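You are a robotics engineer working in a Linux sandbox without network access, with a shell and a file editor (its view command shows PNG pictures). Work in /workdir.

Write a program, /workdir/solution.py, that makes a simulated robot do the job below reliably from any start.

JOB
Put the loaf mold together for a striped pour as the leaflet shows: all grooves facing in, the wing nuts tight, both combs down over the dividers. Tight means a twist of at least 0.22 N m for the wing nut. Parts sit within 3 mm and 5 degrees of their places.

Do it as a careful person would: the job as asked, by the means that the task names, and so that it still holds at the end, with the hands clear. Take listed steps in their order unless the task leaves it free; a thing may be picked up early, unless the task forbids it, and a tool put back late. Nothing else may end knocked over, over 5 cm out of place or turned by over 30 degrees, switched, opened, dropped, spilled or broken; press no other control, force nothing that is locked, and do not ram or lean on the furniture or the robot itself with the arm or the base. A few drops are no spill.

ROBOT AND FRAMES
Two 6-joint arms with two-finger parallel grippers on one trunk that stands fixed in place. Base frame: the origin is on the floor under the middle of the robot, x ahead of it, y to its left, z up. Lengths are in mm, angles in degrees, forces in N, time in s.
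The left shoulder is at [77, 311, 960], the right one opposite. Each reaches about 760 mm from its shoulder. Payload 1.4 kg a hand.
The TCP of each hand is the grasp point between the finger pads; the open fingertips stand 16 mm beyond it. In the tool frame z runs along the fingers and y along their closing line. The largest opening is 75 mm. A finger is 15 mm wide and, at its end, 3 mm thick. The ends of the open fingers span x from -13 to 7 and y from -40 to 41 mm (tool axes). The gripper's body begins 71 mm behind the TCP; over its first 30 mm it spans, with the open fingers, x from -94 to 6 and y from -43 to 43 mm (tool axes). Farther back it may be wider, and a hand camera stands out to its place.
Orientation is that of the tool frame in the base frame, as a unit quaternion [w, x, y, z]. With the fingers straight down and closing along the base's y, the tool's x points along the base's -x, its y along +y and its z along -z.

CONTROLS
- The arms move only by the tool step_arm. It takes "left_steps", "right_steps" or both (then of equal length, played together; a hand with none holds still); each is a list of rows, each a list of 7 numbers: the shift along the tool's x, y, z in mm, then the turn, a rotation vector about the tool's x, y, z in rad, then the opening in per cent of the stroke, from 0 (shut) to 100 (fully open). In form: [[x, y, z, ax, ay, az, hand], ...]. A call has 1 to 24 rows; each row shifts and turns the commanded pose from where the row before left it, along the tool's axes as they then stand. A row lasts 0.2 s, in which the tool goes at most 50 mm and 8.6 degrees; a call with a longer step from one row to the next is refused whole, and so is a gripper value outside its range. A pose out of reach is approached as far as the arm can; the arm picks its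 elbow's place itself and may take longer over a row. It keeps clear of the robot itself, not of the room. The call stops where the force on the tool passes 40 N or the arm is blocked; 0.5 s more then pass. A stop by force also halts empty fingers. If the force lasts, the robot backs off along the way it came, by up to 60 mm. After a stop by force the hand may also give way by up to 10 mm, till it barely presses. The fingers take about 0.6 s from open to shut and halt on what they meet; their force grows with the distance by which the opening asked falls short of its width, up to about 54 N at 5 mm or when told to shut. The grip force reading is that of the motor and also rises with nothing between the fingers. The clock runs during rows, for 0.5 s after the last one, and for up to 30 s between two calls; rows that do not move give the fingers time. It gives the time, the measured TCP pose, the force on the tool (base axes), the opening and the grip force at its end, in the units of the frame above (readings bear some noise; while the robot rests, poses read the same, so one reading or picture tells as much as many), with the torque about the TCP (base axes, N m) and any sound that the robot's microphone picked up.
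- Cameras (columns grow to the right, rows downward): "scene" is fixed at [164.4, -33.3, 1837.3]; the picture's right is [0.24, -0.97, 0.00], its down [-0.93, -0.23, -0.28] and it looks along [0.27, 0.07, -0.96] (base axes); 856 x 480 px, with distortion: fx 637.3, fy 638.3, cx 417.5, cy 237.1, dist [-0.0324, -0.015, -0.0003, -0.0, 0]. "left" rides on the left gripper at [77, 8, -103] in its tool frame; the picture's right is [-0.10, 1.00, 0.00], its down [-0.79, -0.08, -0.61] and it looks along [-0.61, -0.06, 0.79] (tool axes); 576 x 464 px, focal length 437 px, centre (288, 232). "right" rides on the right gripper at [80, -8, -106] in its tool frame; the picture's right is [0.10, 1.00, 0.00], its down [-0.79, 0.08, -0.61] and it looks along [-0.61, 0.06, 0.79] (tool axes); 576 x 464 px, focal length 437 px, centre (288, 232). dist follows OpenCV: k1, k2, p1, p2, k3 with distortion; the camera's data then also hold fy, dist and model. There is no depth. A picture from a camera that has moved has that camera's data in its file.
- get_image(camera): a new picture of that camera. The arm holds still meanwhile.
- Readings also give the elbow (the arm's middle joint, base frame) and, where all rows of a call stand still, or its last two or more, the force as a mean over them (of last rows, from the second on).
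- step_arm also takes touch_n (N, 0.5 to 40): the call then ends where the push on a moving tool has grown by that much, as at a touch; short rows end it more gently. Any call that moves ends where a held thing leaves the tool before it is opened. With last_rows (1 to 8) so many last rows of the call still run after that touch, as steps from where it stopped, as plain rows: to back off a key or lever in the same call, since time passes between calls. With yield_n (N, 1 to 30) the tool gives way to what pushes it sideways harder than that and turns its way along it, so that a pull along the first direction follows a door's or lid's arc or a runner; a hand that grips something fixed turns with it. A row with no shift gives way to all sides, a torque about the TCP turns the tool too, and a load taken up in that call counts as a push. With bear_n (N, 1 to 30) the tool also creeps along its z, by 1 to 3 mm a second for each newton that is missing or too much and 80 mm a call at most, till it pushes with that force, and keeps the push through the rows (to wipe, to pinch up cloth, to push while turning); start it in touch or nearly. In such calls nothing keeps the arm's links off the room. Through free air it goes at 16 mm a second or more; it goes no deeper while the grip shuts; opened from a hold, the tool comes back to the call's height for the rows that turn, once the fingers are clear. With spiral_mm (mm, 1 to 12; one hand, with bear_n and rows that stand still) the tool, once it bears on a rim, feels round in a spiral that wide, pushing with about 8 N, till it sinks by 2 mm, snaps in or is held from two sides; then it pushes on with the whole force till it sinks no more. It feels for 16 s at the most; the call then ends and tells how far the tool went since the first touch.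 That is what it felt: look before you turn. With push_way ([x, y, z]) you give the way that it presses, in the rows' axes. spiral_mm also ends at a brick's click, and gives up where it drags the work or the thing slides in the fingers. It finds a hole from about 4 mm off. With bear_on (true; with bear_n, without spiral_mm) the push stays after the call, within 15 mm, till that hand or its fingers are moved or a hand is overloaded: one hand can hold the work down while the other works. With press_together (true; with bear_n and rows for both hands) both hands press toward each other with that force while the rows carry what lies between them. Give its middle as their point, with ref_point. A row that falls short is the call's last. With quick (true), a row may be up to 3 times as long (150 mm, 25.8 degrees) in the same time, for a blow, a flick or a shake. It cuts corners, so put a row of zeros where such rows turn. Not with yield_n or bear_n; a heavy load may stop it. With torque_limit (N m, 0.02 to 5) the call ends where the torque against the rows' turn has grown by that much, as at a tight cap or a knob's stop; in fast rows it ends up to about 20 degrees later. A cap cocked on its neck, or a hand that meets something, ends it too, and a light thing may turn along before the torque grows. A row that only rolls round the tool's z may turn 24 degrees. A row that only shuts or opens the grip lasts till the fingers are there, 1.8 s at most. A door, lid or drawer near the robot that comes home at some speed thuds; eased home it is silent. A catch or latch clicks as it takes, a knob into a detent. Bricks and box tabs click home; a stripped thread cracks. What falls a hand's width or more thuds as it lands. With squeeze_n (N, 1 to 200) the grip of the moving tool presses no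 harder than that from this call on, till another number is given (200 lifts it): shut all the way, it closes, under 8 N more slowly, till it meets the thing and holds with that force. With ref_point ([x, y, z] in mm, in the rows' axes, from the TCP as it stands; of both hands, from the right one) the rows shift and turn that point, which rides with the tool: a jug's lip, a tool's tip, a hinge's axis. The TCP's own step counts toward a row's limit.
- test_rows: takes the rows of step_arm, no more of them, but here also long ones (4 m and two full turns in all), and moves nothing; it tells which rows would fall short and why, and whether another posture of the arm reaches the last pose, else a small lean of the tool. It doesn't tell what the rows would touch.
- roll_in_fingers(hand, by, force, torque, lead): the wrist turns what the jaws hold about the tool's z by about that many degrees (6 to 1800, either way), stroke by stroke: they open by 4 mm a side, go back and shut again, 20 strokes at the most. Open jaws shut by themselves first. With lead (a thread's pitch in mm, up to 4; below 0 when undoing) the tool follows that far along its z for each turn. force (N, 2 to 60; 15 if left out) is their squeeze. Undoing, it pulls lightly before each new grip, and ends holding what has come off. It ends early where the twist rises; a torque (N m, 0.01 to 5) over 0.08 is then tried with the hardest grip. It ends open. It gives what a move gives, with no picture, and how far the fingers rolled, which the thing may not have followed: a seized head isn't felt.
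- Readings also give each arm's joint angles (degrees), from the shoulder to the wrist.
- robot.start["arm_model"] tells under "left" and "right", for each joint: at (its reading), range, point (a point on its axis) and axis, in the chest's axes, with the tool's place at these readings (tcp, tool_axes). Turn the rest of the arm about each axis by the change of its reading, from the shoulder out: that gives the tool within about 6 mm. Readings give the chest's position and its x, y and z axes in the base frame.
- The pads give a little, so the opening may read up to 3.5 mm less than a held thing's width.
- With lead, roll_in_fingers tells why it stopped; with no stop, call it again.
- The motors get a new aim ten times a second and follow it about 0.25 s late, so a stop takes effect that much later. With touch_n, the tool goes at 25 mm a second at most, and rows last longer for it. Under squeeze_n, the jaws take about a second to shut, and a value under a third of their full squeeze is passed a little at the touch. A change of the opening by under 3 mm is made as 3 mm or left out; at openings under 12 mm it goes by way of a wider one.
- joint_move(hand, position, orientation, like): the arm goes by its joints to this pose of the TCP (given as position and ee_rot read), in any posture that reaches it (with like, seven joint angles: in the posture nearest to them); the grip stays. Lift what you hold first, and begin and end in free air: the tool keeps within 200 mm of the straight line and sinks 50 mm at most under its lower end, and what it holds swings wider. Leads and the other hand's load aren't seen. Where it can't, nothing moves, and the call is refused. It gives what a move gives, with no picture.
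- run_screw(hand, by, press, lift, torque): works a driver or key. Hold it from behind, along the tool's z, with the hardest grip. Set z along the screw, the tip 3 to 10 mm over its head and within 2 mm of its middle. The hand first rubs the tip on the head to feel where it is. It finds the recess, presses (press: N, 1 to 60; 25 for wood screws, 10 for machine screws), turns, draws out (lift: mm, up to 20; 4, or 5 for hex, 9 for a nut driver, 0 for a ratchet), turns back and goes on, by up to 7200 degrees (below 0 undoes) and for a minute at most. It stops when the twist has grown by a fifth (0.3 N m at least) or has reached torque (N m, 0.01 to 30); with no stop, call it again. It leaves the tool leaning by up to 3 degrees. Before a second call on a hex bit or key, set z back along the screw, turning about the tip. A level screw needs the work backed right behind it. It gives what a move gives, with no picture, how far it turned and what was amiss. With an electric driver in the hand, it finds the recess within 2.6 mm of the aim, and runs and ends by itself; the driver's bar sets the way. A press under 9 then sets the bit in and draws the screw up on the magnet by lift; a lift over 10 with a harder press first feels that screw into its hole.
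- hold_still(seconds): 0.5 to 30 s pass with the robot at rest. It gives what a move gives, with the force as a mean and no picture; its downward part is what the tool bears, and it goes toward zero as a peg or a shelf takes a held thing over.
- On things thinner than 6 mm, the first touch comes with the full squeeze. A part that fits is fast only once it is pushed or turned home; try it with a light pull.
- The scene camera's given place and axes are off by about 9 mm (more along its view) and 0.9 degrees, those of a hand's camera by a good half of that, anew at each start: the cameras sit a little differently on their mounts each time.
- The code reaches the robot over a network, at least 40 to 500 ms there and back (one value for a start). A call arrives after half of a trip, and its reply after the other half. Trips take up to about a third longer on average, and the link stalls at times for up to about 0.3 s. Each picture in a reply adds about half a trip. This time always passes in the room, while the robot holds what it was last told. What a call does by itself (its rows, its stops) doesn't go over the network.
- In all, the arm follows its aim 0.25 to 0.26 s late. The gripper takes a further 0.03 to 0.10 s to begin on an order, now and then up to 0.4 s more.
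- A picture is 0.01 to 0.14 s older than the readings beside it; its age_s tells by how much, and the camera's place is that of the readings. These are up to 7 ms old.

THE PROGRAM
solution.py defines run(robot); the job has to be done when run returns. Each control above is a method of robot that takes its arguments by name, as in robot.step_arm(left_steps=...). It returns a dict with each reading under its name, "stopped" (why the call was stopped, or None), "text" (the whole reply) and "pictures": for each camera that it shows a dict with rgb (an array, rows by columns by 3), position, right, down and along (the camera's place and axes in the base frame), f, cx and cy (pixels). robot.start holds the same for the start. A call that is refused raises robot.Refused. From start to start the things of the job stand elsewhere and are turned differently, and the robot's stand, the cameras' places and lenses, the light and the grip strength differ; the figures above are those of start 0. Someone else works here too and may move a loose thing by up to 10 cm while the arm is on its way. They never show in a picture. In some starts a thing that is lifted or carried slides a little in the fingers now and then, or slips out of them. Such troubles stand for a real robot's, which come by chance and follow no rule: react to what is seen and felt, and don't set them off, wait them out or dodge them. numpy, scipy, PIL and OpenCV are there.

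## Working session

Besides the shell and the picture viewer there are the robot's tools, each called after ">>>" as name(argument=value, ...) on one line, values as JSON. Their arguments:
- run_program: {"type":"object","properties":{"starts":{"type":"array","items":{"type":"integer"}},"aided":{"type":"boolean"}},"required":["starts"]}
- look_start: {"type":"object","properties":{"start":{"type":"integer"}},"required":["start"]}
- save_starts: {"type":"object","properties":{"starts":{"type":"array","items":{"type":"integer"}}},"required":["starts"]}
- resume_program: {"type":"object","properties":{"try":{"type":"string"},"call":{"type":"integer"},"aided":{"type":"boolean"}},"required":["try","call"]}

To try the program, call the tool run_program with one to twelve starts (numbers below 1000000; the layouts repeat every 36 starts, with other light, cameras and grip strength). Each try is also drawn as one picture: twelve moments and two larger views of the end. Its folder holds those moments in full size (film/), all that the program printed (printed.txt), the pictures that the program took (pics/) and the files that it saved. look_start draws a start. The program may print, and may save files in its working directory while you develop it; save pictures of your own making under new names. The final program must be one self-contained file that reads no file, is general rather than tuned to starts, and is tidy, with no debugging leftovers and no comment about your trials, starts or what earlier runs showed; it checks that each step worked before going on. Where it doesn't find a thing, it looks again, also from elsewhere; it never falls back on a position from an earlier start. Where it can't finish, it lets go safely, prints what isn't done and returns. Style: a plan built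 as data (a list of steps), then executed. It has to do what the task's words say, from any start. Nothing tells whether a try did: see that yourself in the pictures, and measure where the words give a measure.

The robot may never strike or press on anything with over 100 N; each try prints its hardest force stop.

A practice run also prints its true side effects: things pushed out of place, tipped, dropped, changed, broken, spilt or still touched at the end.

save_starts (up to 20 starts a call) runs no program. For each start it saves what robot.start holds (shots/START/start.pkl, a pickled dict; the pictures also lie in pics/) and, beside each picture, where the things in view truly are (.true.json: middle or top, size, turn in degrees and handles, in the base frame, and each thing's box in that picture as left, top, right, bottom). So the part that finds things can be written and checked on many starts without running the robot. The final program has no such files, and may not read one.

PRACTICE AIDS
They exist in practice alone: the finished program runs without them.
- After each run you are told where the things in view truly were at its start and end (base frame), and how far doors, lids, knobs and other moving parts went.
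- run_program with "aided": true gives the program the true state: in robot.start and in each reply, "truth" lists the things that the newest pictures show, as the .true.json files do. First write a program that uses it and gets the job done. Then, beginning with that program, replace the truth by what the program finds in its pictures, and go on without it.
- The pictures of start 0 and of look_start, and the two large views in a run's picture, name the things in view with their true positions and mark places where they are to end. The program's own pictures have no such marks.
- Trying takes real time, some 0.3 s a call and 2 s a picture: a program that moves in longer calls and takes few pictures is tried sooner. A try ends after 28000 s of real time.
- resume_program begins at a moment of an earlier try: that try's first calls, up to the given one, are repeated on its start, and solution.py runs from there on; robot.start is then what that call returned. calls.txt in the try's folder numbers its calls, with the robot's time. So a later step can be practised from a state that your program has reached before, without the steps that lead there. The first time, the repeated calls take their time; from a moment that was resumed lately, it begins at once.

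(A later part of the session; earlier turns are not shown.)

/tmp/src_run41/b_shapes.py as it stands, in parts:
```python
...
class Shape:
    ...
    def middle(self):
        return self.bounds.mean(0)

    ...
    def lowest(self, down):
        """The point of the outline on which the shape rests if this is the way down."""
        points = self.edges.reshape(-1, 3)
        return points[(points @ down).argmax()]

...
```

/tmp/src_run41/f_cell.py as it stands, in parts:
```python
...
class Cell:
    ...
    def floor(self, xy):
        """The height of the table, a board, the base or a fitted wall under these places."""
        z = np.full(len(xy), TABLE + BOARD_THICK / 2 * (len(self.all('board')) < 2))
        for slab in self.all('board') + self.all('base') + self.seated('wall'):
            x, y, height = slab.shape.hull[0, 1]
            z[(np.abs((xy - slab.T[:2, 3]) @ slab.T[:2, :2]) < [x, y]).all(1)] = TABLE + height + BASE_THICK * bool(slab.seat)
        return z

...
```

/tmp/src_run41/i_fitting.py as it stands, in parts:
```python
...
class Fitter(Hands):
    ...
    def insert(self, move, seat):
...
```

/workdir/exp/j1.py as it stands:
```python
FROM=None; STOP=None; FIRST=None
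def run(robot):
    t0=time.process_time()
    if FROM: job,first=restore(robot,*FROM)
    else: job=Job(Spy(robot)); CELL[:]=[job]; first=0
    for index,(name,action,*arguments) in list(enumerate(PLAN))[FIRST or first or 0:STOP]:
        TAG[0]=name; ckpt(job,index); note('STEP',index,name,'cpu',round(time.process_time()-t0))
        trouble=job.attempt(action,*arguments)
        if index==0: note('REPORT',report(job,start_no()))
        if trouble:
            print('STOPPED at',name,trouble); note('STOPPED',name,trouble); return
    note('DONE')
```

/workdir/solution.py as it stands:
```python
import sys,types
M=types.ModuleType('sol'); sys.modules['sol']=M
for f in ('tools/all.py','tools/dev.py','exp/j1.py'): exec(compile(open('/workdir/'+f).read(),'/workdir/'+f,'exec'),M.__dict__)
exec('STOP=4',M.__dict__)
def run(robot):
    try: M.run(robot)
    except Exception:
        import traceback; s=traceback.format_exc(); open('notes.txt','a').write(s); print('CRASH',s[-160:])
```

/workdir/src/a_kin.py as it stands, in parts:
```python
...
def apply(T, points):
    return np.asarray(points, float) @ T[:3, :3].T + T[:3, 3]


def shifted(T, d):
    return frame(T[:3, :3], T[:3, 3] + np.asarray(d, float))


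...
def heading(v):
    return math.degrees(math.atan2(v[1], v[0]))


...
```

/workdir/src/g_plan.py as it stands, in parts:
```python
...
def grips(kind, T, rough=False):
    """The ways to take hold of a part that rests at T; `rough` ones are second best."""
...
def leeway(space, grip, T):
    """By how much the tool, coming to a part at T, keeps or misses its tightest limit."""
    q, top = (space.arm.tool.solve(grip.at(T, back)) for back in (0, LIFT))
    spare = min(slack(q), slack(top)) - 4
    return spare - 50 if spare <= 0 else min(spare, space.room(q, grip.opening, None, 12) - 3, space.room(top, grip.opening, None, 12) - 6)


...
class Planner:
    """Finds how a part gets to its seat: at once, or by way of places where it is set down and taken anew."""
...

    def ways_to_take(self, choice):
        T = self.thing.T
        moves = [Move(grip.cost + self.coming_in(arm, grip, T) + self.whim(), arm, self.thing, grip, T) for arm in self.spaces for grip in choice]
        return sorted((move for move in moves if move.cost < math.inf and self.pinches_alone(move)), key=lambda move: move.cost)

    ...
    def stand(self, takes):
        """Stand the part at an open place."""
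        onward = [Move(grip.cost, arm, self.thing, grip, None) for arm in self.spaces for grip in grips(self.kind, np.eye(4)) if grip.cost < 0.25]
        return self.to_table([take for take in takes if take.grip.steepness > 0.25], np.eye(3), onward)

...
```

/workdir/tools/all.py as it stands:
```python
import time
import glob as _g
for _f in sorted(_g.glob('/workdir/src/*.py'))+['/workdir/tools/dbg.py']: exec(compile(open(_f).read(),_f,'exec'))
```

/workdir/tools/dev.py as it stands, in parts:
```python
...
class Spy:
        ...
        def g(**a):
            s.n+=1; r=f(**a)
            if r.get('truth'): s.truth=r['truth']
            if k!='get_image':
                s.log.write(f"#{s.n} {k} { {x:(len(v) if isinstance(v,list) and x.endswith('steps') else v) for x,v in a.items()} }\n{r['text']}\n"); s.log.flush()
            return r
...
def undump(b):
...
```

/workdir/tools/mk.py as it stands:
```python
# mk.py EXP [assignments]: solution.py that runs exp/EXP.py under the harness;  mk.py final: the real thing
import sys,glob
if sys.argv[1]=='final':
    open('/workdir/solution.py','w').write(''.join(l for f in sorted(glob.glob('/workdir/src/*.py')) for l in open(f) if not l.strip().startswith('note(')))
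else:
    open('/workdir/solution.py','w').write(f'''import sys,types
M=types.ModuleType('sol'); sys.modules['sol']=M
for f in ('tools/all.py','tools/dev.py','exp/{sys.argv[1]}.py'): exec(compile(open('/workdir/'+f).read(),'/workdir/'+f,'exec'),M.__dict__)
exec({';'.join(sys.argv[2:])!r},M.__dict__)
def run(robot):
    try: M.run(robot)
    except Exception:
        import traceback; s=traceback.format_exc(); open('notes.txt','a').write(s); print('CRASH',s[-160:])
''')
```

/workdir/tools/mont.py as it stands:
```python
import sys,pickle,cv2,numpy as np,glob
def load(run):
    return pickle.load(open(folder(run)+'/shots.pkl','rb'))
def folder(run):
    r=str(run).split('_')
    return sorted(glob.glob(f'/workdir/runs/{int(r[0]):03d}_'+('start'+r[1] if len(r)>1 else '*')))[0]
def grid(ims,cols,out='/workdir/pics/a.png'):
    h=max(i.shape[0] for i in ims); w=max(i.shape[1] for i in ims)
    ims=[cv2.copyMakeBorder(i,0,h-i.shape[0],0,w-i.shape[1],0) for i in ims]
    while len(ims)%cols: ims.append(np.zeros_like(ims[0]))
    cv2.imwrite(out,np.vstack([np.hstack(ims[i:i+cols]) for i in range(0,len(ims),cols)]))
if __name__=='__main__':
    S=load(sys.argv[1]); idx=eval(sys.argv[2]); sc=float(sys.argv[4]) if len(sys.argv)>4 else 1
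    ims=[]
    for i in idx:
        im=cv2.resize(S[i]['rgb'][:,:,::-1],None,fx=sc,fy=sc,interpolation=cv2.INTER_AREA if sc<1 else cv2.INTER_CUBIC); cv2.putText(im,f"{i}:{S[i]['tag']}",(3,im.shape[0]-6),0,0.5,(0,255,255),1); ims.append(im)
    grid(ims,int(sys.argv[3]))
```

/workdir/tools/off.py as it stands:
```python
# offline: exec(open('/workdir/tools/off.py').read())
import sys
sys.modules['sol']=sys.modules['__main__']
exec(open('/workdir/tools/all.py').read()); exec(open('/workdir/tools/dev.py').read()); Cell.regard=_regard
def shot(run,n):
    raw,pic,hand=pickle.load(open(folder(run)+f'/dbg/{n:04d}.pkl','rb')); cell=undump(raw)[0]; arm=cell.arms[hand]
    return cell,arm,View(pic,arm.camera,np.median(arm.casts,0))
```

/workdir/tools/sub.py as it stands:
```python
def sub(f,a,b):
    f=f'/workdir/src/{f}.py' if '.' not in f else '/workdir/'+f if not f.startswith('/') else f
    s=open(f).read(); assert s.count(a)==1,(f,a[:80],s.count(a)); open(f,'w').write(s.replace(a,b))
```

```bash
cd /workdir; cat > exp/t_stand.py <<'E'
import sys; sys.path.insert(0,'/workdir/tools')
exec(open('/workdir/tools/off.py').read())
from mont import folder
def load(run,n):
    have=sorted(int(f[-8:-4]) for f in glob.glob(folder(run)+'/dbg/*.pkl')); n=max(k for k in have if k<=n)
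    raw,pic,hand=pickle.load(open(folder(run)+f'/dbg/{n:04d}.pkl','rb')); return undump(raw)[0]
for run,n,p in [('43_227',99,(431,-242)),('43_227',120,(428,-295)),('43_227',141,(428,-419)),('43_227',162,(441,-293)),('43_127',128,(454,-452)),('43_127',149,(443,-438)),('43_127',249,(409,-445)),('43_127',270,(480,-461)),('43_253',64,(319,-443))]:
    cell=load(run,n); nut=min(cell.all('nut'),key=lambda t:np.linalg.norm(t.middle[:2]-p))
    pl=Planner(cell,nut); good=[g for g in grips('nut',nut.T) if g.steepness>0.25]
    print(run,n,nut.middle.round(),'axis',round(heading(nut.T[:3,2])),(-nut.T[2,:3]).round(2),'takes',[round(t.grip.steepness,2) for t in pl.takes if t.grip.steepness>0.2],
          'leeway',[round(leeway(pl.spaces[cell.arms['right']],g,nut.T),1) for g in good])
E
python exp/t_stand.py; tools/m 43_227 77 165 | grep -E "PUT|down|TAKE|in hand|follow" | cut -c1-110
```

```text
43_227 99 [ 432. -243.  756.] axis -109 [ 0.28 -0.96 -0.  ] takes [np.float64(0.34), np.float64(0.41), np.float64(0.28), np.float64(0.47), np.float64(0.53), np.float64(0.59), np.float64(0.64), np.float64(0.69), np.float64(0.74), np.float64(0.79)] leeway [0.1, 0.1, 0.2, 0.2, 0.3, 0.3, 0.4, 0.4, 0.5, 0.2]
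43_227 120 [ 427. -296.  756.] axis -107 [ 0.28 -0.96 -0.  ] takes [np.float64(0.21), np.float64(0.28), np.float64(0.34), np.float64(0.41), np.float64(0.47), np.float64(0.53), np.float64(0.59), np.float64(0.64), np.float64(0.69), np.float64(0.74), np.float64(0.79)] leeway [0.2, 0.2, 0.3, 0.3, 0.4, 0.4, 0.5, 0.5, 0.6, 0.6]
43_227 141 [ 428. -420.  748.] axis 170 [ 0.28 -0.96 -0.  ] takes [np.float64(0.21), np.float64(0.28), np.float64(0.34), np.float64(0.41), np.float64(0.47), np.float64(0.53), np.float64(0.59), np.float64(0.64), np.float64(0.69), np.float64(0.74), np.float64(0.79)] leeway [0.5, 0.5, 0.5, 0.6, 0.6, 0.7, 0.7, 0.8, 0.8, 0.9]
43_227 162 [ 442. -294.  756.] axis -163 [ 0.28 -0.96 -0.  ] takes [np.float64(0.21), np.float64(0.28), np.float64(0.34), np.float64(0.41), np.float64(0.47), np.float64(0.53), np.float64(0.59), np.float64(0.64), np.float64(0.69), np.float64(0.74), np.float64(0.79)] leeway [0.1, 0.1, 0.2, 0.2, 0.3, 0.3, 0.4, 0.4, 0.5, 0.5]
43_127 128 [ 453. -451.  748.] axis 106 [ 0.28 -0.96 -0.  ] takes [np.float64(0.21), np.float64(0.28), np.float64(0.34), np.float64(0.41), np.float64(0.47), np.float64(0.53), np.float64(0.59), np.float64(0.64)] leeway [-20.8, -11.5, -2.6, 0.6, 0.6, 0.7, 0.7, 0.8, 0.8, 0.9]
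43_127 149 [ 442. -437.  748.] axis 116 [ 0.28 -0.96 -0.  ] takes [np.float64(0.21), np.float64(0.28), np.float64(0.34), np.float64(0.41), np.float64(0.47), np.float64(0.53), np.float64(0.59), np.float64(0.64)] leeway [-12.1, -6.1, -2.2, 0.6, 0.6, 0.7, 0.7, 0.8, 0.8, 0.9]
43_127 249 [ 410. -445.  748.] axis 88 [ 0.28 -0.96 -0.  ] takes [np.float64(0.21), np.float64(0.47), np.float64(0.41), np.float64(0.28), np.float64(0.34), np.float64(0.53), np.float64(0.59)] leeway [-24.6, -19.9, -11.7, -3.9, 0.6, 0.7, 0.7, 0.8, 0.8, 0.9]
43_127 270 [ 485. -462.  748.] axis 162 [-0.28 -0.96 -0.  ] takes [np.float64(0.41), np.float64(0.21), np.float64(0.34), np.float64(0.28), np.float64(0.47), np.float64(0.53), np.float64(0.64), np.float64(0.59), np.float64(0.74), np.float64(0.69)] leeway [-3.6, 0.5, 0.5, 0.6, 0.6, 0.7, 0.7, 0.8, 0.8, 0.9]
43_253 64 [ 321. -443.  756.] axis -119 [ 0.28 -0.96 -0.  ] takes [np.float64(0.21), np.float64(0.28), np.float64(0.34), np.float64(0.41), np.float64(0.47), np.float64(0.53), np.float64(0.59), np.float64(0.64), np.float64(0.69)] leeway [-56.7, -52.4, 0.3, 0.4, 0.4, 0.4, 0.5, 0.5, 0.6, 0.7]
[77] TAKE nut right [ 379.5 -115.48 750.31] lean 14 [ 0. -0.97 -0.25] 11.5
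[90] in hand [ 2.28 1.06 0.5 12.51 0.66 -0.05]
[90] PUT nut [ 435.5 -233.6 755.6]
[95] down [ 0.77 -1.71 0.41 -0.05 -0.09 -0.25] p[ 435.3 -239.6 771.6] F[-0.7 -0.3 1.9] gap 8.4 g 39.8 
[99] TAKE nut right [ 431.23 -241.95 754.94] lean 28 [ 0.29 -0.96 0.06] 11.5
[111] in hand [ 1.61 0.86 0.76 -4.09 -0.39 3.5 ]
[111] PUT nut [ 429.33 -286.59 755.6 ]
[116] down [ 0.66 -0.28 -0.4 0.08 0.13 0.08] p[ 424.1 -289.9 772.6] F[0.3 0.1 0.7] gap 8.4 g 34.8 
[120] TAKE nut right [ 427.55 -295.14 754.67] lean 7 [ 0.29 -0.96 0.02] 11.5
[132] in hand [ 0.1 1.09 0.6 -0.42 0.24 1.37]
[132] PUT nut [ 436.64 -421.61 747.6 ]
[137] down [-0.17 -1.39 -0.75 0.25 -0.02 0.08] p[ 432.9 -419.6 762.8] F[-0.6 0. 0.4] gap 8.6 g 17.2 
[141] TAKE nut right [ 427.74 -418.68 746.77] lean 7 [ 0.28 -0.96 0.03] 11.5
[153] in hand [ 0.44 -0.22 0.56 -1.15 -0.36 1.7 ]
[153] PUT nut [ 451.08 -291.35 755.6 ]
[158] down [ 0.41 -1.07 0.18 0.04 -0.04 0.09] p[ 446.2 -292.6 772.1] F[-0.3 0.2 1. ] gap 8.4 g 39.4 
[162] TAKE nut right [ 441.33 -292.73 754.91] lean 0 [ 0.28 -0.96 0.02] 11.5
```

```bash
cd /workdir; python - <<'E'
import sys; sys.path.insert(0,'tools')
from sub import sub
sub('g_plan','''    def ways_to_take(self, choice):
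        T = self.thing.T
''','''    def resting(self):
        """The part's pose, but not sunk into its floor by an error of measurement."""
        T = self.thing.T
        sunk = self.cell.floor(self.thing.middle[None, :2])[0] - apply(T, self.thing.shape.lowest(-T[2, :3]))[2]
        return shifted(T, np.clip(sunk, 0, 2.5) * Z)

    def ways_to_take(self, choice):
        T = self.resting()
''')
E
cat >> exp/t_stand.py <<'E'
    nut.local=shifted(nut.local,-1.5*Z); pl=Planner(cell,nut); print('   sunk:',len([t for t in pl.takes if t.grip.steepness>.25]), pl.stand(pl.takes) is not None)
E
python exp/t_stand.py | grep sunk; python tools/mk.py final; python tools/lint.py; grep -n "note(" solution.py | head -3; grep -n "#" solution.py | grep -v "# ---" | cut -c1-170; rm -rf /tmp/src_run44; cp -r src /tmp/src_run44; cp solution.py /tmp/final_run44.py; tools/m 43_181 305 350 | cut -c1-120;  tools/m 43_132 286 369 | grep -v -E "examine|cover" | cut -c1-120
```

```text
   sunk: 10 True
   sunk: 10 True
   sunk: 10 True
   sunk: 10 True
   sunk: 7 True
   sunk: 7 True
   sunk: 6 True
   sunk: 9 True
   sunk: 8 True
unused [('run', 3063)]
undefined []
3072 lines; longest 160 ; >140: 31
330:# Every part stands on z = 0 with its length along x and its grooves, if any, toward -y.
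346:# A finger's outer front edge, inner back edge and inner front edge: x, distance from the pad, z.
352:# Slabs that enclose a finger: upper z, lower z, reach toward -x, thickness.
652:        # The points of one edge share its error, so a long edge counts for less than their sum.
1451:    # Leaning back, the fingers meet the floor with their heels and miss the low wing of a lying nut.
1499:        # A hold turns out a little otherwise than planned, so the hand may lean more once it has the part.
1691:        # A nut may spin as it is pushed, so it is its middle that keeps a wing's length from other things.
1733:# The ways in which a part can fill the same box and yet differ.
2204:# The twist asked of a tight nut as the motors read it, their friction included.
2206:# Turned this far from the wing tips, the pads hold the hub and bear on the wings like a wrench.
2517:# Nothing on the table reaches above the first box; the others hold the leaflet and the room's wall until they are seen.
2519:# The strips in which the table's right and near edges are looked for.
2521:# The share of a thing that a picture has to show, and of that the share in its colour.
2524:# The share of its outline that has to lie on edges of the picture.
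2527:# The area in square millimetres of a patch that is worth a closer look.
2529:# So many views of the base show an arm's errors well enough to place other things.
[305] in hand [ 2.18 0.46 -0.55 -1.51 -5.83 -0.75]
[305] PUT nut [ 335.69 -465.76 748. ]
[311] down [ 0.3 -0.15 -0.07 0.02 0.05 -0.02] p[ 332.6 -466.3 772. ] F[-0.9 0.4 0.2] gap 32.7 g 14.3 
[315] TAKE nut right [ 415.55 -239.9 747.42] lean 12 [0.15 0.97 0.19] 11.5
[322] TROUBLE lost sight of a nut
[322] RECOVER lost sight of a nut ['nut']
[324] cover ['nut']
[326] found nut [ 415.64 -239.49 745.86] 77 -0.18 0.89 28 4
[326] examine nut [ 415.64 -239.49 747.86]
[328] TAKE nut right [ 415.08 -239.68 747.25] lean 13 [0.31 0.94 0.13] 34.0
[334] TROUBLE lost sight of a nut
[334] RECOVER lost sight of a nut ['nut']
[336] cover ['nut']
[338] found nut [ 417.36 -239.09 743.5 ] 77 -0.27 0.9 26 4
[338] examine nut [ 417.36 -239.09 745.5 ]
[340] TAKE nut right [ 415.51 -239.84 747.6 ] lean 14 [0.31 0.94 0.18] 34.0
[346] TROUBLE lost sight of a nut
[346] RECOVER lost sight of a nut ['nut']
[348] cover ['nut']
[350] examine nut [ 460.77 -195.91 761.6 ]
[288] TAKE nut left [206.82 112.41 748.13] lean 23 [ 0.07 -0.98 0.16] 34.0
[296] at grip [-0.06 0.25 -0.85 0. 0.02 0.1 ]
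[298] shut p[209.9 110.1 758. ] F[-0.7 -0.7 1.1] gap 10.5 g 23.7 
[299] lifted p[214.4 102.4 800.5] F[ 0.8 -0.8 -0.9] gap 10.3 g 22.8 
[300] follow nut 0.42 False
[300] follow nut 0.39 False
[300] in hand [-0.46 0.31 -0.75 -0.12 0.12 -0.35]
[300] PUT nut [525.89 241.58 747.65]
[304] follow nut 0.34 False
[304] follow nut 0.41 False
[306] down [-0.01 4.56 1.38 -0.28 0.02 0.19] p[517.9 236.1 762.2] F[-0.1 0.9 3.2] gap 9.4 g 16.2 
[310] follow nut 0.52 False
[310] follow nut 0.5 False
[310] TROUBLE lost sight of a nut
[310] RECOVER lost sight of a nut ['nut']
[320] found nut [507.97 230.25 741.22] 50 -0.52 0.97 53 9
[322] TAKE nut left [505. 231.32 745.58] lean 21 [0. 0.86 0.52] 11.5
[330] at grip [ 0.21 -0.64 0.15 -0.14 0.1 0.14]
[332] shut p[506.3 226.8 765.9] F[-0.2 0.1 0.6] gap 8.5 g 17.0 
[333] lifted p[505.3 227.4 808.5] F[-0.1 0.6 -0.1] gap 8.5 g 16.7 
[334] follow nut 0.93 [ 1.95 2.37 -4.03 1.85 -1.52 9.89]
[334] in hand [ 1.82 2.93 1.76 32.98 -4.21 9.02]
[334] PUT nut [511.07 263.37 747.6 ]
[339] down [ 0.25 0.57 -0.44 -0.04 0.01 0.23] p[509.7 268.7 765.4] F[ 2.5 -0.4 1.6] gap 8.5 g 16.4 
[343] TAKE nut left [511.19 272.41 747.17] lean 28 [0.27 0.96 0.02] 35.0
[355] at grip [ 0.43 0.2 0.44 0.09 -0.01 -0.04]
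[357] shut p[514.3 279.1 756.5] F[-1.7 -0.3 0.5] gap 33.6 g 16.3 
[358] lifted p[514.8 280.4 800.9] F[ 1.1 -0.1 -0.7] gap 33.6 g 16.0 
[359] in hand [-0.97 0.09 -0.89 0.87 2.27 0.45]
[359] PUT nut [556.66 288.36 740. ]
[361] TROUBLE lost sight of a nut
[361] RECOVER lost sight of a nut ['nut']
[367] found nut [513.37 261.85 748.58] -163 1.0 0.97 31 1
[369] STEP 2 draw the base within reach cpu 156
[369] STEP 3 stand up the remaining wing nuts cpu 156
[369] DONE
```

```bash
cd /workdir && cmp solution.py /tmp/final_run44.py && echo same && python tools/lint.py && wc -l solution.py && df -h . | tail -1 && ls
```

```text
same
unused [('run', 3063)]
undefined []
3072 lines; longest 160 ; >140: 31
3071 solution.py
/dev/vda        252G   50G   32G  61% /
exp
old
pics
runs
shots
solution.py
src
start0
tools
```

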